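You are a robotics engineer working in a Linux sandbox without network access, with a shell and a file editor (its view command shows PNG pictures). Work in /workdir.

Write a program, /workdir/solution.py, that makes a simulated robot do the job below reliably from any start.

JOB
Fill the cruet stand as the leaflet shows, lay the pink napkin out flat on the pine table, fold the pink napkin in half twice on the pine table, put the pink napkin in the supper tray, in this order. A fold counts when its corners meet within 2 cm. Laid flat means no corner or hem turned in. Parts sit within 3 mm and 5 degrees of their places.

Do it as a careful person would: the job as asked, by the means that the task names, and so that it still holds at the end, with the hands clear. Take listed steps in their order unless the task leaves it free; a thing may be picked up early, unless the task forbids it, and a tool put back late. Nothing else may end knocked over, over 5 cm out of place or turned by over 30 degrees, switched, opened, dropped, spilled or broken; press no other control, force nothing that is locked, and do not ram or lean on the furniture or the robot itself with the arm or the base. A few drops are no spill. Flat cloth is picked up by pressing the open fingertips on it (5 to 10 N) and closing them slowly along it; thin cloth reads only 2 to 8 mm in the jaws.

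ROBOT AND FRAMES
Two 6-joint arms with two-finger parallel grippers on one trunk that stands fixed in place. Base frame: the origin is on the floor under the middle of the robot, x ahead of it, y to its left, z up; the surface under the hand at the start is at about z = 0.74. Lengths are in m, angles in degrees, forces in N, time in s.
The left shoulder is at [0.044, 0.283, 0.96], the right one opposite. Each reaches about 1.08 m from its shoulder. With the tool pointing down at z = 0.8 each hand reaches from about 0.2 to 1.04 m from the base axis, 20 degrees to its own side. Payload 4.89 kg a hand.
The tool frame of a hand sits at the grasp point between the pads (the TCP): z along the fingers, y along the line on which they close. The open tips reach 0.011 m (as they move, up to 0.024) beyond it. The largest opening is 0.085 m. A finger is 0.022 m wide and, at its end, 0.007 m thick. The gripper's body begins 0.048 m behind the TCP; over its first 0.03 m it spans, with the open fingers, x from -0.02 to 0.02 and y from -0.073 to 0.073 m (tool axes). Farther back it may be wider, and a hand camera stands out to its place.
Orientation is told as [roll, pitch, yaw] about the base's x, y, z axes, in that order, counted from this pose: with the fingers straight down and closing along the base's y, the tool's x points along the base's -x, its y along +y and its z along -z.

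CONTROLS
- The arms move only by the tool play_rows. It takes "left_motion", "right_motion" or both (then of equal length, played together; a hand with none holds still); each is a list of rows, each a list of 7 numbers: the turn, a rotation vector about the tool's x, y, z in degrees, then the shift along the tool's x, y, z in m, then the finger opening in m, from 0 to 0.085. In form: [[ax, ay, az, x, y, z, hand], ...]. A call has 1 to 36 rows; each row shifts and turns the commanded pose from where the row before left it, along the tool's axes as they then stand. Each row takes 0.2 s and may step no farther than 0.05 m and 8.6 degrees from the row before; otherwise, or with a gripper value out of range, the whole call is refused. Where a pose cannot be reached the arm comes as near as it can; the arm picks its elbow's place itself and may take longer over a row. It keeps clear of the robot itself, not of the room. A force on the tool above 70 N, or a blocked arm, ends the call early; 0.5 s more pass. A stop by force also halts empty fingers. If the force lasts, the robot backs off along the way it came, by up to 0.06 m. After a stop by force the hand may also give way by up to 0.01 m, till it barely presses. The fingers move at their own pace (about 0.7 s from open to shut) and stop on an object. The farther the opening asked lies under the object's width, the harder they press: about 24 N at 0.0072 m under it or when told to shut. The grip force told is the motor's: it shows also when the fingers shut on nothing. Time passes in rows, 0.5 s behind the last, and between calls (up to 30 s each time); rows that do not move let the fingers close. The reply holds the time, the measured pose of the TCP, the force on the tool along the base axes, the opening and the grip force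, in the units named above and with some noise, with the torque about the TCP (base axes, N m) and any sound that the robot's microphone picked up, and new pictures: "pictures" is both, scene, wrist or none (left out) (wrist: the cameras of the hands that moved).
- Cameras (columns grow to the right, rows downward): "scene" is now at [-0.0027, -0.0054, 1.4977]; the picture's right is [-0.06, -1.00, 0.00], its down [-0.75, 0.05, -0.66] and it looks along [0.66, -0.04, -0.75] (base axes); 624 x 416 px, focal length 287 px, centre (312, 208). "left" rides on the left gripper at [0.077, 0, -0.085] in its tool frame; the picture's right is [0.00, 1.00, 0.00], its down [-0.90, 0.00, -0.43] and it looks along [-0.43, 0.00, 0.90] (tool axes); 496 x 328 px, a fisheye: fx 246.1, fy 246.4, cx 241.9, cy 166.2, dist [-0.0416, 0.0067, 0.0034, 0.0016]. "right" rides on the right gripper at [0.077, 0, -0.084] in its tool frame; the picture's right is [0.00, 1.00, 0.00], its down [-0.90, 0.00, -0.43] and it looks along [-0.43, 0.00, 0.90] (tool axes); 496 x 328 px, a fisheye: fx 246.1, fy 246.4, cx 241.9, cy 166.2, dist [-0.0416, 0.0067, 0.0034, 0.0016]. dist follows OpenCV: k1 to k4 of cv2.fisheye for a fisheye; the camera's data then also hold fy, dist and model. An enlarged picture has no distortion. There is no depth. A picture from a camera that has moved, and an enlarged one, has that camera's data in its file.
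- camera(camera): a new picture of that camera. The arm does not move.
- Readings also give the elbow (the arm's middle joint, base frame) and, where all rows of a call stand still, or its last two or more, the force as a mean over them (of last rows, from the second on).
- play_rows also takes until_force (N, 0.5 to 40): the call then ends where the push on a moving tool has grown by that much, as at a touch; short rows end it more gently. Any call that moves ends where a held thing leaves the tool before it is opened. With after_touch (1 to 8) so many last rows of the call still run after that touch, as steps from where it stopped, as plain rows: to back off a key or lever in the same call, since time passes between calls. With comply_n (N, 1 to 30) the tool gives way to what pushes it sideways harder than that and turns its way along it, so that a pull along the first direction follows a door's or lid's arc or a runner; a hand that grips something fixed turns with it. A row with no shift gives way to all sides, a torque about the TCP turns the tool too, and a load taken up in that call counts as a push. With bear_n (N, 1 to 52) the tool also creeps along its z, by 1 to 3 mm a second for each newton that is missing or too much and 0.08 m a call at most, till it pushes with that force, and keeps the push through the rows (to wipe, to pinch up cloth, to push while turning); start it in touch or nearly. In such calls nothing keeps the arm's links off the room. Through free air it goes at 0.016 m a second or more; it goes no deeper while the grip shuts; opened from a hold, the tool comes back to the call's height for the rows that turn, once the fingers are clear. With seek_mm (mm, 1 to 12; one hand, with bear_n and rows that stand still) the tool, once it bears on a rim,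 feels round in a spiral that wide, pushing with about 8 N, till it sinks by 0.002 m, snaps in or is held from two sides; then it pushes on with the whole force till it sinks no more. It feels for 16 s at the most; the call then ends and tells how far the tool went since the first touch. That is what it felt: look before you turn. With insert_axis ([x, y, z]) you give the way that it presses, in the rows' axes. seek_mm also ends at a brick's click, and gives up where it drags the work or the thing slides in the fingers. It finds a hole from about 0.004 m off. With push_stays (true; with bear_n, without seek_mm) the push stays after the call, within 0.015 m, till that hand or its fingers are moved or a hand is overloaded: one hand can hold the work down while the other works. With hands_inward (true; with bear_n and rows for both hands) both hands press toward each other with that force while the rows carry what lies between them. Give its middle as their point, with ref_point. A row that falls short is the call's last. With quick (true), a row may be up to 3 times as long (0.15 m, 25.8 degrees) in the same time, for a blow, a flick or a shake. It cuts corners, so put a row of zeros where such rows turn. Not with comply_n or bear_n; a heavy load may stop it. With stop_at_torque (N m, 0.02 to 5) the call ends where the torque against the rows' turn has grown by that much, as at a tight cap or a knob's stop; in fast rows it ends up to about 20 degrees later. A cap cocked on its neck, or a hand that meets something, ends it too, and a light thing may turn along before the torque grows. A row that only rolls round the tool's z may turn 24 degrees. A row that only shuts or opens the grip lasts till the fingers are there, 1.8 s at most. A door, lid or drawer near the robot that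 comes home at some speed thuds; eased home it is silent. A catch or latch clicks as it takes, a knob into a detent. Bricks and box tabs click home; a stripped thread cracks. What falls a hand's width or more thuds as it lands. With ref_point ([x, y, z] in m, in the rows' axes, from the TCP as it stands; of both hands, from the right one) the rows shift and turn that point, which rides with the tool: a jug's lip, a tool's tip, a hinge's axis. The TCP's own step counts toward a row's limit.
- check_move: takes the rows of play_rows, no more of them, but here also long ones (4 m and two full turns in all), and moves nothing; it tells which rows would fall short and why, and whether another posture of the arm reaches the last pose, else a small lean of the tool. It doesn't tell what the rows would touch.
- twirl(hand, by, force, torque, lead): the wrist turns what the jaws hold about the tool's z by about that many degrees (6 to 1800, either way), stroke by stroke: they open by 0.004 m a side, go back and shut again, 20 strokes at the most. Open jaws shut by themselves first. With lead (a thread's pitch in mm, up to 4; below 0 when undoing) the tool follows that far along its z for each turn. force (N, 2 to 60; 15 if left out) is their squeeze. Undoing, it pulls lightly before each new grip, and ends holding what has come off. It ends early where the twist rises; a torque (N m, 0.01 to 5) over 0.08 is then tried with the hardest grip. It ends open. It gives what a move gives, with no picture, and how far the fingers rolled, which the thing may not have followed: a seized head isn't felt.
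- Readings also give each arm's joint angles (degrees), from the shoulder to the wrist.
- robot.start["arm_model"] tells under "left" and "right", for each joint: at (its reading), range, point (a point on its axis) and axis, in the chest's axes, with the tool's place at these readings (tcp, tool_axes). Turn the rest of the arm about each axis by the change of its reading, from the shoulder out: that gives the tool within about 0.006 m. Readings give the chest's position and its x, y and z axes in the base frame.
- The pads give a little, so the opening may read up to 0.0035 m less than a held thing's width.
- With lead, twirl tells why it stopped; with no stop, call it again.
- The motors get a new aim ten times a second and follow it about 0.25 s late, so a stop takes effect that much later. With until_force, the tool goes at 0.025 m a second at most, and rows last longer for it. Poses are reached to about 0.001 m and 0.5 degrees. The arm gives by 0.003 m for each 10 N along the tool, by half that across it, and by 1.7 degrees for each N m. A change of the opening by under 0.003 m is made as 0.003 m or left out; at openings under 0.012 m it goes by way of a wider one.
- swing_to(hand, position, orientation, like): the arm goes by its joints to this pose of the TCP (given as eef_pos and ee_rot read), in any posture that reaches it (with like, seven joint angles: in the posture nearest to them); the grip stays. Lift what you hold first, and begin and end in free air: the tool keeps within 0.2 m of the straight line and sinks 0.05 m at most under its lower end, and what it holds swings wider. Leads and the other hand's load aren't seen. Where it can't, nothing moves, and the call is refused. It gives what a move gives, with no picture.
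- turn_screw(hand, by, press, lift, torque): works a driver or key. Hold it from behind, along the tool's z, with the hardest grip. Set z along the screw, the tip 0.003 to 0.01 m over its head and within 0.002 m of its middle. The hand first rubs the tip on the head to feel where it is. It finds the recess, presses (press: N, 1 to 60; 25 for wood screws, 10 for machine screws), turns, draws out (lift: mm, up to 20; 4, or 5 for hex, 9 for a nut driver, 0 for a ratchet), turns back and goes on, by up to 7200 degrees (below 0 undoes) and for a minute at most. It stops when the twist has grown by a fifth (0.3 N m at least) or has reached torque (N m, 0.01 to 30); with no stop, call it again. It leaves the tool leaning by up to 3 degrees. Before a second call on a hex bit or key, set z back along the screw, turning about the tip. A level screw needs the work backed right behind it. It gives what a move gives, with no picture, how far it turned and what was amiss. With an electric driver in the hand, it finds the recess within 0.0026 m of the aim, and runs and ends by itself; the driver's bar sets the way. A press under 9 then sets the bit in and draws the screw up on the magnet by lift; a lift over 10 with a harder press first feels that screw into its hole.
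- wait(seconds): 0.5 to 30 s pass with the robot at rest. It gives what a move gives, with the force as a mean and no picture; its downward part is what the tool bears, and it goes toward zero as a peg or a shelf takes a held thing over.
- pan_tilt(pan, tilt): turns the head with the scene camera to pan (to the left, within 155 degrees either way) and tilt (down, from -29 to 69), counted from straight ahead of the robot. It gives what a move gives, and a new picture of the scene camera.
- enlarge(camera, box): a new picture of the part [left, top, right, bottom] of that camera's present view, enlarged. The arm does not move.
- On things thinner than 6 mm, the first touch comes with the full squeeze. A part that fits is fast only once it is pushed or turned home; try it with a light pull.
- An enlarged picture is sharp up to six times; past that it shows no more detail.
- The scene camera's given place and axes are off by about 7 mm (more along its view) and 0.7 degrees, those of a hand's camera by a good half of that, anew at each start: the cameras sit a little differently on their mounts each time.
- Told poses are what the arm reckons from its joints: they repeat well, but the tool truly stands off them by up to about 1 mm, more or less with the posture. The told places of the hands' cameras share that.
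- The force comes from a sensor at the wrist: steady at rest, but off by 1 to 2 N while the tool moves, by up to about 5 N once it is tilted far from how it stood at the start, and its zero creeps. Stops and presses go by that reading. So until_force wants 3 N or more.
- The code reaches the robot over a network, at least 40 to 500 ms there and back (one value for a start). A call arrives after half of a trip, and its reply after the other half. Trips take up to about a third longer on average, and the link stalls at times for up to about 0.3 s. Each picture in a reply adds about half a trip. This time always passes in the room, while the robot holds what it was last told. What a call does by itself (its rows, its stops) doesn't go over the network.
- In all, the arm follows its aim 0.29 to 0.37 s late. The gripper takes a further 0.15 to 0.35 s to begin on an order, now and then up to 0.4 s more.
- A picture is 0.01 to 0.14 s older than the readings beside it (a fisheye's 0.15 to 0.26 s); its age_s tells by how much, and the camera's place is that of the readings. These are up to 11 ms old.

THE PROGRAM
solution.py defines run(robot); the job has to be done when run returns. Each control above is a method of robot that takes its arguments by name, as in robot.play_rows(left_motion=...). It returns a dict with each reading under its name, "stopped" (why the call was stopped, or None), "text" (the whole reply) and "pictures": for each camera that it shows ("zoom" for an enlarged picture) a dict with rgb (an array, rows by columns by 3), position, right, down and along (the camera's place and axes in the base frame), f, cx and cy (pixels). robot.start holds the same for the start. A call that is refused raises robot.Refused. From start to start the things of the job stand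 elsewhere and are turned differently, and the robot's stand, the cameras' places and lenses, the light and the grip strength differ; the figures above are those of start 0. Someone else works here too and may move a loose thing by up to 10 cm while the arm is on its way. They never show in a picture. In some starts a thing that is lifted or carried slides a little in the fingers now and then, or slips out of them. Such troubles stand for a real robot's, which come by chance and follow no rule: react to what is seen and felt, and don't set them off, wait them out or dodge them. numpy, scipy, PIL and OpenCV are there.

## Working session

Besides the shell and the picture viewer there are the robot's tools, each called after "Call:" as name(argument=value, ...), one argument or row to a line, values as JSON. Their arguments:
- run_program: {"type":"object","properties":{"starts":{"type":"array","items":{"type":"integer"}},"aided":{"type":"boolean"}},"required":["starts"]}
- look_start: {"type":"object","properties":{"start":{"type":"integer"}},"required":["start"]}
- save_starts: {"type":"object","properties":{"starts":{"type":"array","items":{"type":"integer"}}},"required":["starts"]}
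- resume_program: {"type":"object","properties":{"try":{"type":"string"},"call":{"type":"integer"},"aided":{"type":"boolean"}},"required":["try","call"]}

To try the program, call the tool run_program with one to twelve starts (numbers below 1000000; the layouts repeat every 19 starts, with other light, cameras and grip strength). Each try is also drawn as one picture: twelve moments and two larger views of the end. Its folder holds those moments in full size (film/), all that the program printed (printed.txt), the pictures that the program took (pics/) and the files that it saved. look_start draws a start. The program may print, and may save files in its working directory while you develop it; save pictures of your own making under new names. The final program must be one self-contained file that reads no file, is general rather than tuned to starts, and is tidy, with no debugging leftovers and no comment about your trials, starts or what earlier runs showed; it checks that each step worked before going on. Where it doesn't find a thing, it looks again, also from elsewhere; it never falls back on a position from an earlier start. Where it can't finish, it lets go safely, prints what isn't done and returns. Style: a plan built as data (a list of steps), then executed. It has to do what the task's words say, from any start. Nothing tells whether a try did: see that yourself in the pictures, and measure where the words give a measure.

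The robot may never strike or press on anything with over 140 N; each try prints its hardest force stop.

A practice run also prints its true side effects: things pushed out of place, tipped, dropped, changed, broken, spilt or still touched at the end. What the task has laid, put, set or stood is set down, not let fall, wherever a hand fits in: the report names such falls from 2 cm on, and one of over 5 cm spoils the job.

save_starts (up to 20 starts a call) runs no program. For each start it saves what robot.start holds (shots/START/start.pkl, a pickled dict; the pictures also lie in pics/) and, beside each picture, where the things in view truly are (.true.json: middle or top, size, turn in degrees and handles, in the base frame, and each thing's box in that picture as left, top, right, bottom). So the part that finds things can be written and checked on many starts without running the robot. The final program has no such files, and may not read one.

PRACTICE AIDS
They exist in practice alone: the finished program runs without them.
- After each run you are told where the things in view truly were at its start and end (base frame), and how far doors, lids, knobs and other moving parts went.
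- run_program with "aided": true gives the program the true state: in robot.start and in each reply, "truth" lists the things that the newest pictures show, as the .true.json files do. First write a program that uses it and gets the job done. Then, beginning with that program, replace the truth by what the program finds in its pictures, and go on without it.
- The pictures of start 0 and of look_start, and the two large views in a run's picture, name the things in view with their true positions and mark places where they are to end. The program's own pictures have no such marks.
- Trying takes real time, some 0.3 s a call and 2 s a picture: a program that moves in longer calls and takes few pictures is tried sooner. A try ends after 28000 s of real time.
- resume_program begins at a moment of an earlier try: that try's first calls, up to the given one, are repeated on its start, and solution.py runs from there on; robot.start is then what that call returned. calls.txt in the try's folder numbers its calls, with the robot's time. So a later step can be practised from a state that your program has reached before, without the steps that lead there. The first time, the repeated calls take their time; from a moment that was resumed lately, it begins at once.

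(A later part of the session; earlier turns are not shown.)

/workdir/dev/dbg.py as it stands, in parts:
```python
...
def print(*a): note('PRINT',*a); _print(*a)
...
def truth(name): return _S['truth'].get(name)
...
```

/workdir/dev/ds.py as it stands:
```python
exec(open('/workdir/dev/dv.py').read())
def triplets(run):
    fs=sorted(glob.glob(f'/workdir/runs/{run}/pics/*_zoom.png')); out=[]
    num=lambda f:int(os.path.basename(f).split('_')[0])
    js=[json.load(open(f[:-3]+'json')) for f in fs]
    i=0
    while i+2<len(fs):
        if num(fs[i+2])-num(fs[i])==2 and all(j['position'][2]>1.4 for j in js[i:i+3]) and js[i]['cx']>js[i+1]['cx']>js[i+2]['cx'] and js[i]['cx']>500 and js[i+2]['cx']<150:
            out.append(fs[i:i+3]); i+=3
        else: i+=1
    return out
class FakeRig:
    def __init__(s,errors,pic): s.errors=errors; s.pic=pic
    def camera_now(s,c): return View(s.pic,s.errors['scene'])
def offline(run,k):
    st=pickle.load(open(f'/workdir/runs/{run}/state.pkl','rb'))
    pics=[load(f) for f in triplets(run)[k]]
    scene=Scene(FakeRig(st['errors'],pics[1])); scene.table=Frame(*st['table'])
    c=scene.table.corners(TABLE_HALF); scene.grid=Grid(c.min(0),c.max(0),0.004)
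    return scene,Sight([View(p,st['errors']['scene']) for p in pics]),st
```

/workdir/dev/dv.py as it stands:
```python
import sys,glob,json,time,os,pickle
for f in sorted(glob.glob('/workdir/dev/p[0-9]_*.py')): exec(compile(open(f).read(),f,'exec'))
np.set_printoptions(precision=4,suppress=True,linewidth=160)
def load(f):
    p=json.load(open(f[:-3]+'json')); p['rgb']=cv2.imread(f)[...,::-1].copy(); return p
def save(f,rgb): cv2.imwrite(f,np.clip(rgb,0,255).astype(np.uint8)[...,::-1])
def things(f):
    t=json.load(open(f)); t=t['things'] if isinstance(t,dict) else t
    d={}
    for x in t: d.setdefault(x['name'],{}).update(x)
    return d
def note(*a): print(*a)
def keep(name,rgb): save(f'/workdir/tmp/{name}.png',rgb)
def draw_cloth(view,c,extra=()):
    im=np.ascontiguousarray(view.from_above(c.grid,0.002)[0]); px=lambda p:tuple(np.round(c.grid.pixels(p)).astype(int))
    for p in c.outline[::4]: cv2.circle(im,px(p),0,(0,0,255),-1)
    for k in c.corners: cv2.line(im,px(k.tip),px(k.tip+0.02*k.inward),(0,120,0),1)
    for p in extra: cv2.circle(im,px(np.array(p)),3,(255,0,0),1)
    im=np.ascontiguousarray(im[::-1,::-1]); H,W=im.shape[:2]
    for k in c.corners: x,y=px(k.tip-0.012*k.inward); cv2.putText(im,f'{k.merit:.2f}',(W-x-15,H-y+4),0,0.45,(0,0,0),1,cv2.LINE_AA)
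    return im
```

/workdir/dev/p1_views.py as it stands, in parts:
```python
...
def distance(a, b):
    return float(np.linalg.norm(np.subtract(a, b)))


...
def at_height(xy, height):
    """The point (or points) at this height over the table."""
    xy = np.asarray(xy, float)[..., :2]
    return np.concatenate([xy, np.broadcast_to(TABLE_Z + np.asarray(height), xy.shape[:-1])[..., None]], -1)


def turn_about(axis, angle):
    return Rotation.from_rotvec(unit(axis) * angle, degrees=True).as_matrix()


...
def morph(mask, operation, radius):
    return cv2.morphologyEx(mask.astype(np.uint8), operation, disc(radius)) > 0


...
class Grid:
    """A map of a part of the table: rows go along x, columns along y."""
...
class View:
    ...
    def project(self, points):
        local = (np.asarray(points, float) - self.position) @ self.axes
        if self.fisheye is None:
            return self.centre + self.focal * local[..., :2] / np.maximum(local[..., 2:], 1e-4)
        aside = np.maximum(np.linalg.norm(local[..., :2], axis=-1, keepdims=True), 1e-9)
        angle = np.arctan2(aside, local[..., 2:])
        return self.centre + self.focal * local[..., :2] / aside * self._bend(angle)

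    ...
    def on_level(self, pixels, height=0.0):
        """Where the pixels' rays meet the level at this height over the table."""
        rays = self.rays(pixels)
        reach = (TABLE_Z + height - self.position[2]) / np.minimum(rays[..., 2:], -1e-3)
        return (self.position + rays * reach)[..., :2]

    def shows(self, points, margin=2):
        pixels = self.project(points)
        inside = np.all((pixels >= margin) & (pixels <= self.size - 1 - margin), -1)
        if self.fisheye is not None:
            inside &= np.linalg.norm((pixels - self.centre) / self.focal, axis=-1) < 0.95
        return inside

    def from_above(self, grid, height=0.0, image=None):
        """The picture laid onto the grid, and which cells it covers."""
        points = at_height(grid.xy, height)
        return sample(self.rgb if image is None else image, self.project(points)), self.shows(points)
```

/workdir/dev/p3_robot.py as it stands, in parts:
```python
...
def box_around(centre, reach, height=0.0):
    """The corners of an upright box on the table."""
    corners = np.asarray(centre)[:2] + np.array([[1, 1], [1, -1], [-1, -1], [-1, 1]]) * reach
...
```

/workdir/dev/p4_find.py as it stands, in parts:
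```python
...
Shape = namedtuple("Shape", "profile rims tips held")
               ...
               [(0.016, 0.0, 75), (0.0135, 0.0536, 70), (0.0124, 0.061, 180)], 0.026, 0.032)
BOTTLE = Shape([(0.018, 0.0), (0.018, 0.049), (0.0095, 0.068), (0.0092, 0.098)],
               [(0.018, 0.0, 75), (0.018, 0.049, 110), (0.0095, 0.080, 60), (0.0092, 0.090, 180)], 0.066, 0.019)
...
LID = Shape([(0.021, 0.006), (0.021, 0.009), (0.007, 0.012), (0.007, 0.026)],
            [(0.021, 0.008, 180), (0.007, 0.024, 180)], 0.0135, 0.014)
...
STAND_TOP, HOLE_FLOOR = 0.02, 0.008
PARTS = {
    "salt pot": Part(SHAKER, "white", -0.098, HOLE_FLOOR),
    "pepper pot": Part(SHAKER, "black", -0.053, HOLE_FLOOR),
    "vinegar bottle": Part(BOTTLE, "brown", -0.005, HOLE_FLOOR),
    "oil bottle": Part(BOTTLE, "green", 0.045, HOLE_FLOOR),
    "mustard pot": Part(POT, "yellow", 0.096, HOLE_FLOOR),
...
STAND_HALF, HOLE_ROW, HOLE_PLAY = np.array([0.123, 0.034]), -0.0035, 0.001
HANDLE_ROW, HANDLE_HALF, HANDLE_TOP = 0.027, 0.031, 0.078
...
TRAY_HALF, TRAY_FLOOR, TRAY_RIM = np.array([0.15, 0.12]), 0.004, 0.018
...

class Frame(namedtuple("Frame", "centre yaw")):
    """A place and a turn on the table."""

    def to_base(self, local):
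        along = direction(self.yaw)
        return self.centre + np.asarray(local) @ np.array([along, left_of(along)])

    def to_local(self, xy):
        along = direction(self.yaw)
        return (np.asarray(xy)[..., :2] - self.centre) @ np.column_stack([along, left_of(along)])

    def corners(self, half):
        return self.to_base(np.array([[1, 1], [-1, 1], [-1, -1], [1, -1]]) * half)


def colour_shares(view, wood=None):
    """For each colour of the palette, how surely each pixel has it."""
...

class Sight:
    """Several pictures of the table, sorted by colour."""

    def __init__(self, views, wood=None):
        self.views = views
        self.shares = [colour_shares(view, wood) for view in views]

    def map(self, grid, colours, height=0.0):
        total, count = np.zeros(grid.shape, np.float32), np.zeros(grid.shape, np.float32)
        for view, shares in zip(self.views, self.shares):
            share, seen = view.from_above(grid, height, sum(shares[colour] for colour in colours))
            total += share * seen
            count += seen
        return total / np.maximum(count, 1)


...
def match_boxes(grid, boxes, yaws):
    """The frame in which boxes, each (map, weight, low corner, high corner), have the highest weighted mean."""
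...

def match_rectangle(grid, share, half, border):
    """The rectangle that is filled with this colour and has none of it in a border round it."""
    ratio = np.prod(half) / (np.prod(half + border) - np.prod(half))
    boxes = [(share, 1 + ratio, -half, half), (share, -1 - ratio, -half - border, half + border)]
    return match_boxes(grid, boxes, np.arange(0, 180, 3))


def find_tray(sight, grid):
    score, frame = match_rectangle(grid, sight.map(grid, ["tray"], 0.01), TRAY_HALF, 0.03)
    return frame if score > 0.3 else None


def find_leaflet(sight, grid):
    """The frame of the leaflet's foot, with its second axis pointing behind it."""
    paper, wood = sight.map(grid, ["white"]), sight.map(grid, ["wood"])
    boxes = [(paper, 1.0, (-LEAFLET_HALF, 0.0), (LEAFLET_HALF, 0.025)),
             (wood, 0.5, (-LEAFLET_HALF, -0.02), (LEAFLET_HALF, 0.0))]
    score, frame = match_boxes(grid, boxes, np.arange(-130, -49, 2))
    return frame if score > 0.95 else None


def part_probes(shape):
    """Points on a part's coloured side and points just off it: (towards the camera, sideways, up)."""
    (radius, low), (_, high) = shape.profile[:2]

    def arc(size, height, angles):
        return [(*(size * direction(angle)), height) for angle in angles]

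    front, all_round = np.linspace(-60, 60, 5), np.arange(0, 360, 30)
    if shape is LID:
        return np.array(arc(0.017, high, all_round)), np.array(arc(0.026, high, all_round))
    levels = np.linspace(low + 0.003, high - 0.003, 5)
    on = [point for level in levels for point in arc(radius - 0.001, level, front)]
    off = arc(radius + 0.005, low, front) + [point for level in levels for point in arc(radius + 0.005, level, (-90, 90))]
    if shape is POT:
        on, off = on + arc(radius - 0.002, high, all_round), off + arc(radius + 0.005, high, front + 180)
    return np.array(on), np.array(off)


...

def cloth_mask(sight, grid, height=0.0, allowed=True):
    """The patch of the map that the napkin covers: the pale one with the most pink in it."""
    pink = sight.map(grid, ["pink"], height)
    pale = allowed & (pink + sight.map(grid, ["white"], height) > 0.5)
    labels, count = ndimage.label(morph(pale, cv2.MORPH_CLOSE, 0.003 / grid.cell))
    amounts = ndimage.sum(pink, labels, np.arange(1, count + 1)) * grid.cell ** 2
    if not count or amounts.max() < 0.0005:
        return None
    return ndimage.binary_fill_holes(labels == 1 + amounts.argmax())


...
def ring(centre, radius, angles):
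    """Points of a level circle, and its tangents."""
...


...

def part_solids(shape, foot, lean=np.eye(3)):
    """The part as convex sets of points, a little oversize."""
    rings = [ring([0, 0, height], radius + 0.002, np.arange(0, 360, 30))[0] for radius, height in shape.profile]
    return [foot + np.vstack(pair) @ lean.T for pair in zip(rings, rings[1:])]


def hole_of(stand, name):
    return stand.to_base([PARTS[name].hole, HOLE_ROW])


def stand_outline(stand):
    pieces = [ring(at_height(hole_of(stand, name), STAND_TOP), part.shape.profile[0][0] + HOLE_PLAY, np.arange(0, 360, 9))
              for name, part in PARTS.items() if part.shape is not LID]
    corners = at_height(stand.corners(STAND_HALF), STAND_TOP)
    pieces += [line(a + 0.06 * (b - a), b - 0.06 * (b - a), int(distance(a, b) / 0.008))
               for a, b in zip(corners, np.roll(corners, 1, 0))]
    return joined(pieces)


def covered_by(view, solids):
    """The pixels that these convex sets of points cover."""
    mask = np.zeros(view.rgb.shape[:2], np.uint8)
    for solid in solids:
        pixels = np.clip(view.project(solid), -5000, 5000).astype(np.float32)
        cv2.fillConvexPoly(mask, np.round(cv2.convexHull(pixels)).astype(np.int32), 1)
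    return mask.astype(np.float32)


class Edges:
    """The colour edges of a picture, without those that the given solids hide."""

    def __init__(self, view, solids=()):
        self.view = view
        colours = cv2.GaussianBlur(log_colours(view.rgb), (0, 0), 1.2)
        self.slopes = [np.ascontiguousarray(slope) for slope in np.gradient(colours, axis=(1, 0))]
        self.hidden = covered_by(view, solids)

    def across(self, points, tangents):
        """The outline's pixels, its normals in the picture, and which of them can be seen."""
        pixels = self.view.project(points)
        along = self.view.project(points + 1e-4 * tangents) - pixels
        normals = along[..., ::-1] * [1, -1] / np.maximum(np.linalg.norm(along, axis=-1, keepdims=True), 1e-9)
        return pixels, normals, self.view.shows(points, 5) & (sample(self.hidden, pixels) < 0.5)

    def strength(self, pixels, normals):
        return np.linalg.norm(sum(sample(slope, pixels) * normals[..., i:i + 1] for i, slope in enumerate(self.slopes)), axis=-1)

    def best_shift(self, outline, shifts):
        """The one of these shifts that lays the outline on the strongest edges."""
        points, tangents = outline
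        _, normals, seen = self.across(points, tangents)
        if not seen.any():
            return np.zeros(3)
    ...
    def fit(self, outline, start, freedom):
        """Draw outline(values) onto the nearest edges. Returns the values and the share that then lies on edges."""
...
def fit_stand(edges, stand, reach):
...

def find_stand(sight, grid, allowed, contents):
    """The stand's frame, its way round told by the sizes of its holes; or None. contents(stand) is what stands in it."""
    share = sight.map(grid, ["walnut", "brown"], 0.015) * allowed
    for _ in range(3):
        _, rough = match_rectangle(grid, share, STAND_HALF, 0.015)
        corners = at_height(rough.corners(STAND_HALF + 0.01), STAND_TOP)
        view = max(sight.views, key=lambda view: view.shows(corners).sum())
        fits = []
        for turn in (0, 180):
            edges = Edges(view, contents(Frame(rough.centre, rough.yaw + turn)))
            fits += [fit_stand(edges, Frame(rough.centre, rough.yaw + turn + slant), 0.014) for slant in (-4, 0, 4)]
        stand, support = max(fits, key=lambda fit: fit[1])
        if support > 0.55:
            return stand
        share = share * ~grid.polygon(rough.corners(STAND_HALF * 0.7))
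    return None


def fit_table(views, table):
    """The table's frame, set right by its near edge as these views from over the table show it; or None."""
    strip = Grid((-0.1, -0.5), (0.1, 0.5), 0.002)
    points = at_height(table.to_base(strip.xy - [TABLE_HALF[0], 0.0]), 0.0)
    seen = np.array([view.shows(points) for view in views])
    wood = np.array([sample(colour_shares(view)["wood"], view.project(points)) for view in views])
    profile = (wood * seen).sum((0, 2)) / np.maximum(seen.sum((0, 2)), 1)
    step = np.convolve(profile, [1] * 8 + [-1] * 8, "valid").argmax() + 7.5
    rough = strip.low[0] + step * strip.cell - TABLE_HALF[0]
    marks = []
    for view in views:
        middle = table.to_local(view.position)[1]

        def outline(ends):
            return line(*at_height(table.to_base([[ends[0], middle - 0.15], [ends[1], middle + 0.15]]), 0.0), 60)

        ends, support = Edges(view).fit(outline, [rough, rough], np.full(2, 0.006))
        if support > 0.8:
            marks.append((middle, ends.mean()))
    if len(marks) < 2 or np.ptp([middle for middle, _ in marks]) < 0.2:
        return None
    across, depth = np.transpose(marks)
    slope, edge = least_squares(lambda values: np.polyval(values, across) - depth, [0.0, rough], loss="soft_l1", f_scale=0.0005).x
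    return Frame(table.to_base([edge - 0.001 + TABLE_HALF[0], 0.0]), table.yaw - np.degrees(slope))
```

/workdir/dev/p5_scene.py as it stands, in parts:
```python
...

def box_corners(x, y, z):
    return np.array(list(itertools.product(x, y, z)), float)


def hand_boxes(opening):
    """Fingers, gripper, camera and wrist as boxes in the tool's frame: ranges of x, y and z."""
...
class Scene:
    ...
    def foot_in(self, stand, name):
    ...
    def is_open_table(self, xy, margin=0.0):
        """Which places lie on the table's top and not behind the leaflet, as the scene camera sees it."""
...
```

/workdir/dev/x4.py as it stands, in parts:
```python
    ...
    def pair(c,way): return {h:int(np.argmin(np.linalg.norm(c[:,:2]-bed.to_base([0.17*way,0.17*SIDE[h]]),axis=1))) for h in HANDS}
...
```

View /workdir/tmp/m.png

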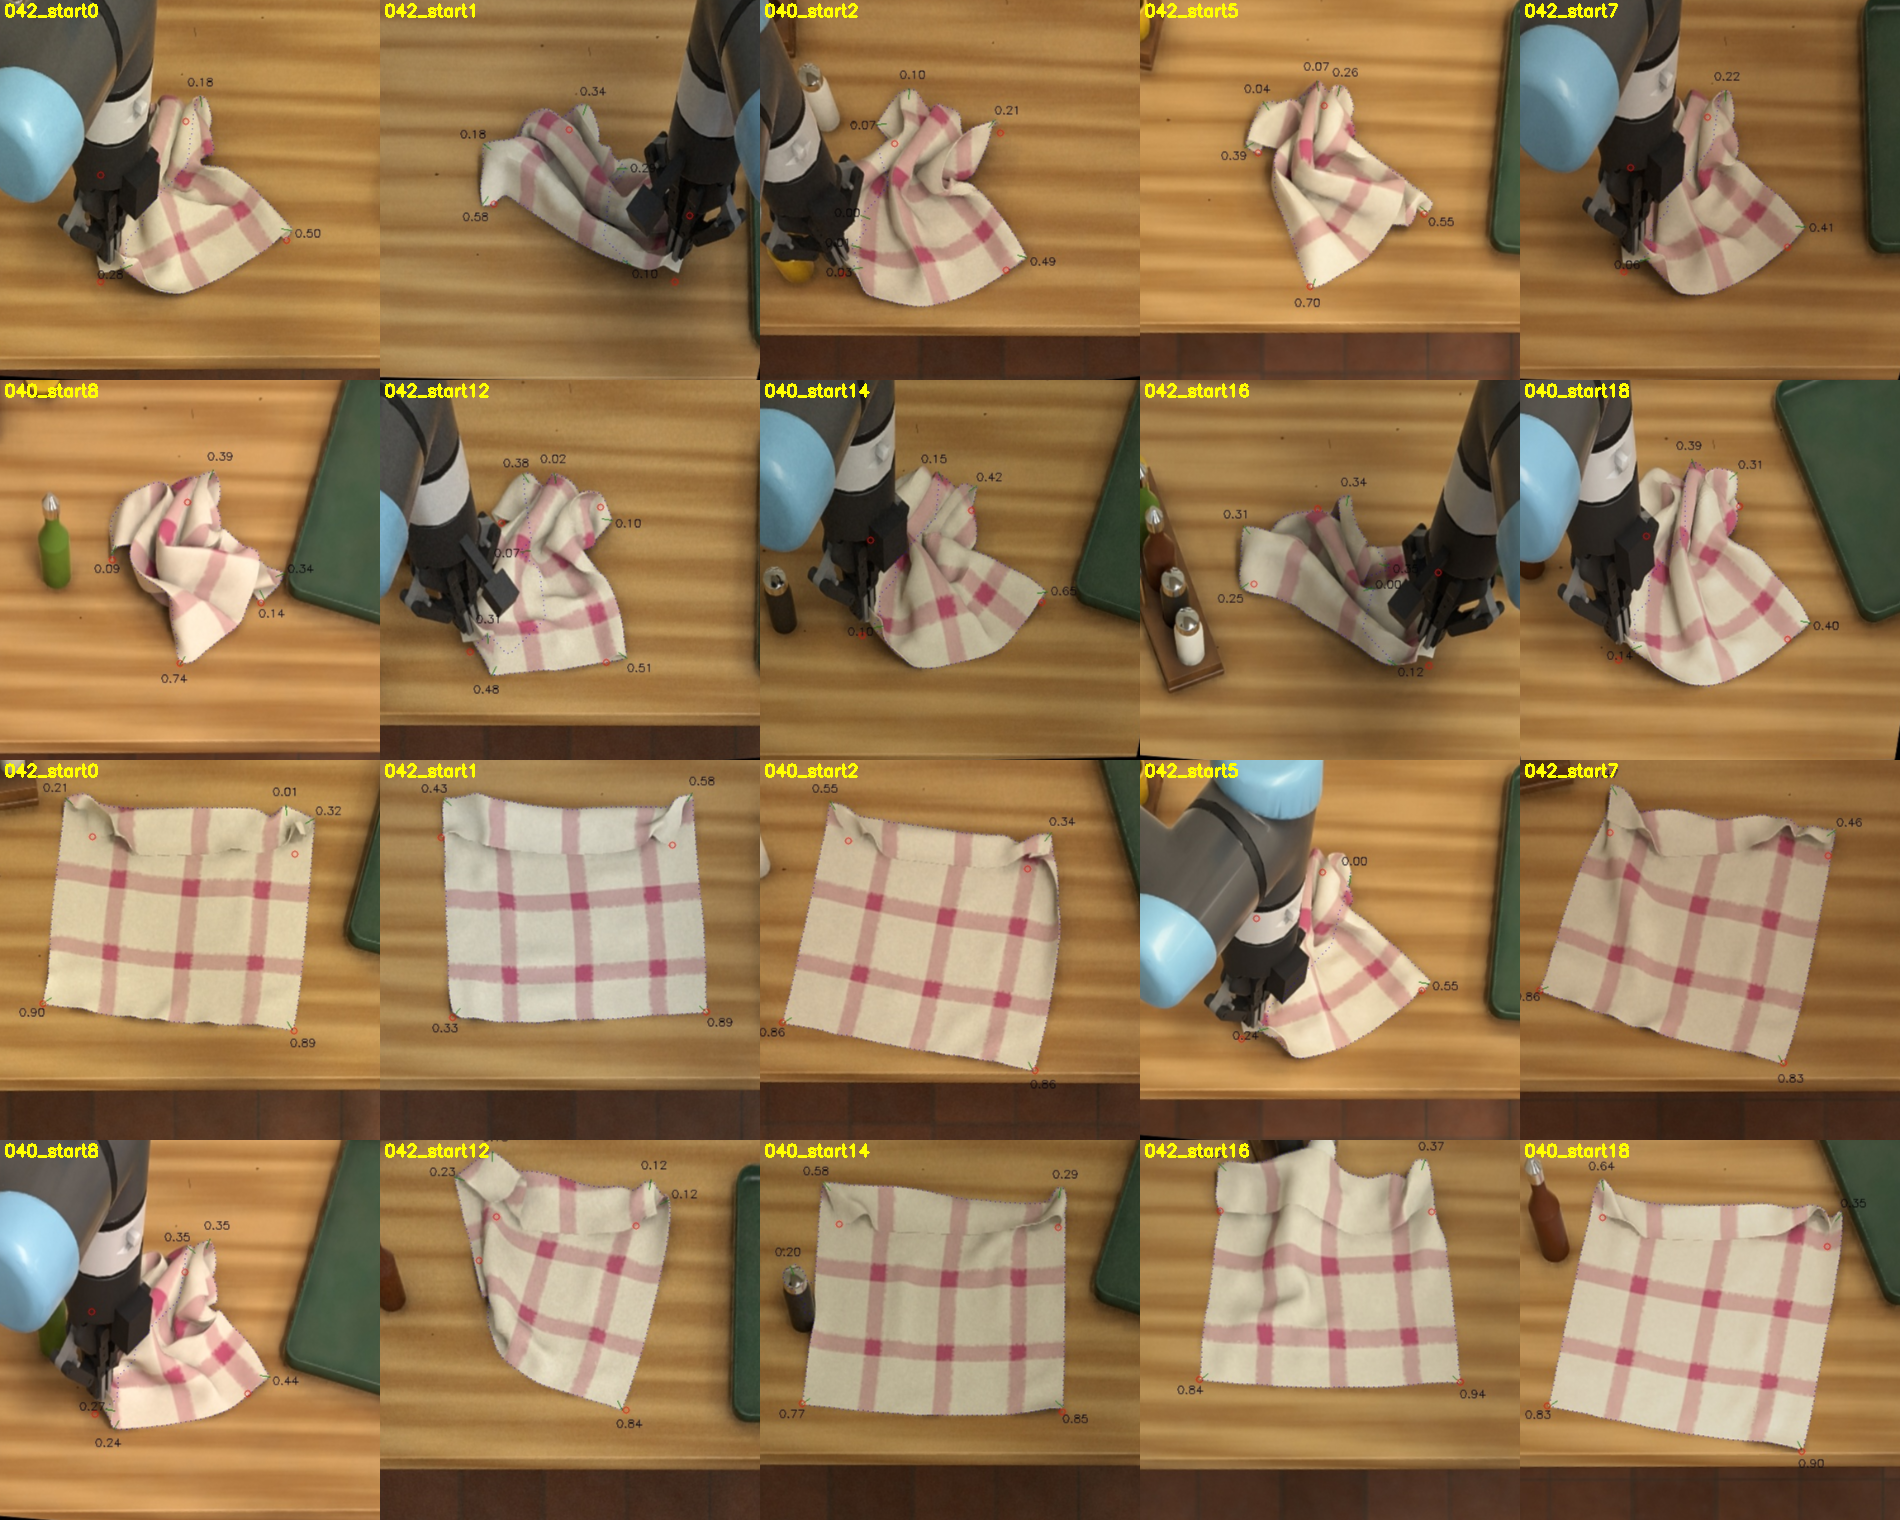

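```bash
cd /workdir; python3 - <<'EOF'
p='/workdir/dev/p4_find.py'; s=open(p).read()
def cut(s,a,b,new):
    i=s.index(a); j=s.index(b,i) if b else len(s)
    return s[:i]+new+s[j:]
s=s.replace("BOTTLE = Shape([(0.018, 0.0), (0.018, 0.049), (0.0095, 0.068), (0.0092, 0.098)],","BOTTLE = Shape([(0.018, 0.0), (0.018, 0.049), (0.0095, 0.068), (0.0095, 0.080), (0.0092, 0.098)],")
s=s.replace('''class Frame(namedtuple''','''class Stance(namedtuple("Stance", "foot axes", defaults=(np.eye(3),))):
    """Where a part's foot is and how the part is turned; its third axis runs from the foot to the top."""

    @classmethod
    def fallen(cls, shape, frame):
        """Lying along the frame, with the middle of its body at the frame's centre."""
        radius, length = shape.profile[1]
        axes = turn_about([0, 0, 1], frame.yaw) @ turn_about([0, 1, 0], 90)
        return cls(at_height(frame.centre, radius) - axes[:, 2] * length / 2, axes)

    def lies(self):
        return self.axes[2, 2] < 0.5


class Frame(namedtuple''')
s=cut(s,'class Sight:','    def map(','''def covered_by(view, solids):
    """The pixels that these convex sets of points cover."""
    mask = np.zeros(view.rgb.shape[:2], np.uint8)
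    for solid in solids:
        pixels = np.clip(view.project(solid), -5000, 5000).astype(np.float32)
        cv2.fillConvexPoly(mask, np.round(cv2.convexHull(pixels)).astype(np.int32), 1)
    return mask.astype(np.float32)


class Sight:
    """Several pictures of the table, sorted by colour."""

    def __init__(self, views, shares=None):
        self.views = views
        self.shares = shares or [colour_shares(view) for view in views]

    def without(self, hidden_in):
        """The same sight, with no colour in the pixels that hidden_in(view) marks."""
        return Sight(self.views, [{colour: share * shown for colour, share in shares.items()}
                                  for shares, shown in zip(self.shares, (1 - hidden_in(view) for view in self.views))])

    def __add__(self, other):
        return Sight(self.views + other.views, self.shares + other.shares)

    def best_for(self, points):
        """The view that shows most of these points, and that nearest to its middle, with its colours."""
        def merit(pair):
            view = pair[0]
            return view.shows(points).sum() - distance(view.project(points.mean(0)), view.size / 2) / view.size.sum()

        return max(zip(self.views, self.shares), key=merit)

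''')
s=cut(s,'def match_rectangle(','def find_leaflet','''def find_tray(sight, grid):
    """The tray's frame, or None. Whatever is neither tray nor table may hide a part of it."""
    evidence = sight.map(grid, ["tray"], 0.01) - sight.map(grid, ["wood"], 0.01)
    score, frame = match_boxes(grid, [(evidence, 1.0, -TRAY_HALF, TRAY_HALF)], np.arange(-90, 90, 3))
    return frame if score > 0.25 else None


''')
s=cut(s,'def part_probes(','def cloth_mask','''def blots(sight, grid, allowed, colours, size, count):
    """The middles of the strongest blots of these colours and about this size."""
    share = sight.map(grid, colours, 0.02) * allowed
    strength = cv2.GaussianBlur(share, (0, 0), size / grid.cell) - cv2.GaussianBlur(share, (0, 0), 3 * size / grid.cell)
    peaks = (strength == ndimage.maximum_filter(strength, int(4 * size / grid.cell))) & (strength > 0.06)
    return list(grid.xy[peaks][np.argsort(-strength[peaks])[:count]])


def match_model(sight, model_at, place, reach, yaws):
    """(score, frame) near this place at which a model best explains the colours seen.

    model_at(frame, eye) lists (colours, weight, convex sets of points) from back to front;
    the colours of the first entry must not show round the model.
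    """
    view, shares = sight.best_for(box_around(place, 0.08, 0.05))
    cell, level = 0.002, 0.02
    border, margin = int(0.008 / cell), int(reach / cell) * cell
    maps, best = {}, (-np.inf, None)
    models = [[(colours, weight, [view.on_level(view.project(solid), level) for solid in solids]) for colours, weight, solids
               in model_at(Frame(place, yaw), view.position)] for yaw in yaws]
    points = np.vstack([shadow for model in models for _, _, shadows in model for shadow in shadows])
    inner = Grid(points.min(0) - border * cell, points.max(0) + border * cell, cell)
    outer = Grid(inner.low - margin, inner.xy[-1, -1] + margin + cell / 2, cell)
    for yaw, model in zip(yaws, models):
        labels = np.zeros(inner.shape, np.uint8)
        for label, (_, _, shadows) in enumerate(model, 1):
            for shadow in shadows:
                cv2.fillConvexPoly(labels, cv2.convexHull(np.round(inner.pixels(shadow) * 16).astype(np.int32)), label, shift=4)
        around = morph(labels > 0, cv2.MORPH_DILATE, border) & (labels == 0)
        score = 0.0
        for label, (colours, weight, _) in enumerate(model, 1):
            if colours not in maps:
                maps[colours] = view.from_above(outer, level, sum(shares[colour] for colour in colours))[0]
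            kernel = (labels == label) / max(np.sum(labels == label), 30) - (label == 1) * around / around.sum()
            score = score + weight * cv2.matchTemplate(maps[colours], np.float32(kernel), cv2.TM_CCORR)
        score /= sum(weight for _, weight, _ in model)
        if score.max() > best[0]:
            shift = np.array(np.unravel_index(score.argmax(), score.shape)) * cell - margin
            best = (float(score.max()), Frame(place + shift, float(yaw)))
    return best


def find_part(sight, grid, allowed, name):
    """The part's stance on the table, upright or fallen over; or None."""
    shape, colours = PARTS[name].shape, (PARTS[name].colour,)

    def match(stance_at, place, yaws):
        def model_at(frame, _):
            *body, cap = part_solids(shape, *stance_at(frame), oversize=0.0)
            return [(colours, 1.0, body), (("white", "black", "tray", "pink"), 0.2, [cap])] if body else [(colours, 1.0, [cap])]

        _, frame = match_model(sight, model_at, place, 0.036, yaws)
        score, frame = match_model(sight, model_at, frame.centre, 0.008, frame.yaw + np.array([0, -5, 5, -10, 10])[:len(yaws)])
        return score, stance_at(frame)

    options = [(0.5, None)]
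    for place in blots(sight, grid, allowed, colours, 0.012, 4):
        options.append(match(lambda frame: Stance(at_height(frame.centre, 0.0)), place, [0]))
        if shape is not LID:
            score, stance = match(lambda frame: Stance.fallen(shape, frame), place, np.arange(0, 360, 20))
            options.append((score - 0.06, stance))
    note("  find", name, [(round(score, 2), stance and mm(stance.foot[:2])) for score, stance in options[1:]])
    return max(options, key=lambda option: option[0])[1]


''')
s=cut(s,'def part_solids(','def hole_of','''def part_solids(shape, foot, lean=np.eye(3), oversize=0.002, sunk=0.0):
    """The part as convex sets of points, without what is sunk into a hole."""
    rings = [ring([0, 0, max(height, sunk)], radius + oversize, np.arange(0, 360, 30))[0] for radius, height in shape.profile]
    return [foot + np.vstack(pair) @ lean.T for pair in zip(rings, rings[1:])]


''')
s=s.replace('''def stand_outline(stand):''','''def foot_in(stand, name):
    return at_height(hole_of(stand, name), PARTS[name].seat)


def stand_block(stand):
    return np.vstack([at_height(stand.corners(STAND_HALF), height) for height in (0.0, STAND_TOP)])


def stand_contents(stand, seated):
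    """The stand's handle and the parts that are seated in it, as convex sets of points."""
    handle = [at_height(stand.to_base(bar[:, :2]), bar[:, 2]) for bar in (
        box_corners(along, (HANDLE_ROW - 0.004, HANDLE_ROW + 0.004), heights) for along, heights in (
            ((-0.035, -0.027), (STAND_TOP, HANDLE_TOP)), ((0.027, 0.035), (STAND_TOP, HANDLE_TOP)),
            ((-0.033, 0.033), (HANDLE_TOP - 0.012, HANDLE_TOP + 0.002))))]
    return handle + [solid for name in seated for solid in part_solids(PARTS[name].shape, foot_in(stand, name))]


def stand_outline(stand):''')
i=s.rindex('def covered_by('); j=s.index('class Edges'); s=s[:i]+s[j:]
s=cut(s,'def find_stand(','def fit_table','''def refit_stand(edges, stand, reach):
    """The best fit of the stand from starts that are turned a little either way."""
    return max((fit_stand(edges, Frame(stand.centre, stand.yaw + slant), reach) for slant in (0, -3, 3)), key=lambda fit: fit[1])


def find_stand(sight, grid, allowed, seated):
    """The stand's frame, or None. Its way round is told by the parts seated in it, or else by the sizes of its holes."""
    wood = ("walnut", "brown")

    def model_at(stand, eye):
        parts = sorted((name for name in seated if PARTS[name].shape is not LID), key=lambda name: -distance(foot_in(stand, name), eye))
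        return [(wood, 1.0, [stand_block(stand)])] + [
            ((PARTS[name].colour,), 0.4, part_solids(PARTS[name].shape, foot_in(stand, name), oversize=0.0, sunk=STAND_TOP - HOLE_FLOOR)[:2])
            for name in parts]

    for place in blots(sight, grid, allowed, wood, 0.035, 3):
        _, rough = match_model(sight, model_at, place, 0.08, np.arange(0, 360 if seated else 180, 10))
        score, rough = match_model(sight, model_at, rough.centre, 0.016, rough.yaw + np.arange(-6, 7, 1.5))
        note("  stand", score, rough)
        if seated and score > 0.55:
            return rough
        if not seated:
            view, _ = sight.best_for(stand_block(rough))
            ways = [Frame(rough.centre, rough.yaw + turn) for turn in (0, 180)]
            stand, support = max((refit_stand(Edges(view, stand_contents(way, [])), way, 0.014) for way in ways), key=lambda fit: fit[1])
            note("  stand", support, stand)
            if support > 0.55:
                return stand
    return None


''')
open(p,'w').write(s)
p='/workdir/dev/p5_scene.py'; s=open(p).read()
bc='''def box_corners(x, y, z):
    return np.array(list(itertools.product(x, y, z)), float)


'''
s=s.replace(bc,''); open(p,'w').write(s)
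p='/workdir/dev/p1_views.py'; s=open(p).read()
s=s.replace("def turn_about(",bc+"def turn_about("); open(p,'w').write(s)
EOF
cat >> dev/dv.py <<'EOF'
def mm(v): return np.round(np.asarray(v)*1000).astype(int).tolist()
EOF
cat > dev/e8.py <<'EOF'
exec(open('/workdir/dev/ds.py').read())
for run,k,n in (('042_start12',1,0),('042_start5',2,5),('042_start16',1,6),('042_start0',1,6),('042_start1',1,6),('042_start7',2,6),('042_start7',1,4)):
    scene,sight,st=offline(run,k); seated=list(PARTS)[:n]; grid=scene.grid
    scene.leaflet=find_leaflet(sight,grid); allowed=scene.is_open_table(grid.xy)
    tr=things(f'/workdir/runs/{run}/truth.json'); t=time.time()
    print(run,tr['cruet stand']['centre'],tr['cruet stand']['yaw']); stand=find_stand(sight,grid,allowed,seated); print(time.time()-t,find_tray(sight,grid),tr['supper tray']['top'],tr['supper tray']['yaw'])
    s2=sight.without(lambda v:covered_by(v,[stand_block(stand)]+stand_contents(stand,seated)))
    for name in list(PARTS)[n:]:
        t=time.time(); r=find_part(s2,grid,allowed,name); print('     ->',r and (mm(r.foot[:2]-tr[name]['centre'][:2]),r.lies()),round(time.time()-t,1))
EOF
python3 dev/e8.py
```

```text
042_start12 [0.866, 0.33, 0.779] -87.0
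  stand 0.39695894718170166 Frame(centre=array([0.8601, 0.3311]), yaw=90.0)
  stand 0.9377289377289377 Frame(centre=array([0.8662, 0.3328]), yaw=272.7531683971826)
0.4388446807861328 Frame(centre=array([ 0.6401, -0.2549]), yaw=-3.0) [0.64, -0.259, 0.744] -90.0
  find salt pot [(0.85, [518, 389]), (0.75, [504, 379]), (0.57, [688, 89]), (0.63, [714, 79]), (0.28, [1192, 73]), (0.31, [1152, -25]), (0.5, [516, 69]), (0.54, [520, 91])]
     -> ([0, 4], np.False_) 0.1
  find pepper pot [(0.68, [496, 295]), (0.54, [475, 283]), (0.29, [888, -573]), (0.3, [871, -624]), (0.27, [574, -559]), (0.23, [547, -561]), (0.14, [452, -577]), (0.19, [452, -555])]
     -> ([2, 5], np.False_) 0.1
  find vinegar bottle [(0.7, [646, 225]), (0.65, [629, 219])]
     -> ([2, 4], np.False_) 0.1
  find oil bottle [(0.8, [588, 587]), (0.77, [577, 576])]
     -> ([1, 2], np.False_) 0.1
  find mustard pot [(0.45, [702, 331]), (0.5, [723, 318]), (0.91, [770, 509]), (0.82, [754, 501])]
     -> ([3, 4], np.False_) 0.0
  find mustard lid [(0.8, [724, 341]), (0.56, [804, 531])]
     -> ([0, 3], np.False_) 0.0
042_start5 [0.718, 0.204, 0.779] -103.0
  stand 0.702924907207489 Frame(centre=array([0.7145, 0.2016]), yaw=257.0)
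0.43629002571105957 Frame(centre=array([ 0.5725, -0.4524]), yaw=-6.0) [0.573, -0.448, 0.744] -95.0
  find mustard lid [(0.79, [439, 224])]
     -> ([-41, -32], np.False_) 0.0
042_start16 [0.623, 0.09, 0.779] 20.0
  stand 0.5530000329017639 Frame(centre=array([0.6207, 0.0894]), yaw=20.0)
0.41754150390625 Frame(centre=array([ 0.7547, -0.4426]), yaw=-21.0) [0.749, -0.44, 0.744] -110.0
042_start0 [0.801, 0.15, 0.779] 98.0
  stand 0.6508479118347168 Frame(centre=array([0.798, 0.148]), yaw=98.5)
0.42145395278930664 Frame(centre=array([ 0.724, -0.386]), yaw=-15.0) [0.721, -0.388, 0.744] -106.0
042_start1 [0.809, 0.396, 0.779] -73.0
  stand 0.6861348748207092 Frame(centre=array([0.8066, 0.3932]), yaw=287.0)
0.4564554691314697 Frame(centre=array([ 0.6366, -0.3828]), yaw=3.0) [0.634, -0.378, 0.744] -89.0
042_start7 [0.867, 0.292, 0.779] -78.0
  stand 0.6901900172233582 Frame(centre=array([0.8644, 0.2915]), yaw=281.5)
0.43817996978759766 Frame(centre=array([ 0.7904, -0.4005]), yaw=3.0) [0.787, -0.4, 0.744] -89.0
042_start7 [0.867, 0.292, 0.779] -78.0
  stand 0.6477677822113037 Frame(centre=array([0.8644, 0.2915]), yaw=281.5)
0.38249731063842773 Frame(centre=array([ 0.7904, -0.4005]), yaw=3.0) [0.787, -0.4, 0.744] -89.0
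  find mustard pot [(0.91, [752, 145]), (0.83, [732, 142]), (0.48, [572, 295]), (0.52, [589, 281])]
     -> ([-1, 36], np.False_) 0.0
  find mustard lid [(0.54, [784, 151]), (0.81, [590, 305])]
     -> ([-1, 1], np.False_) 0.0
```

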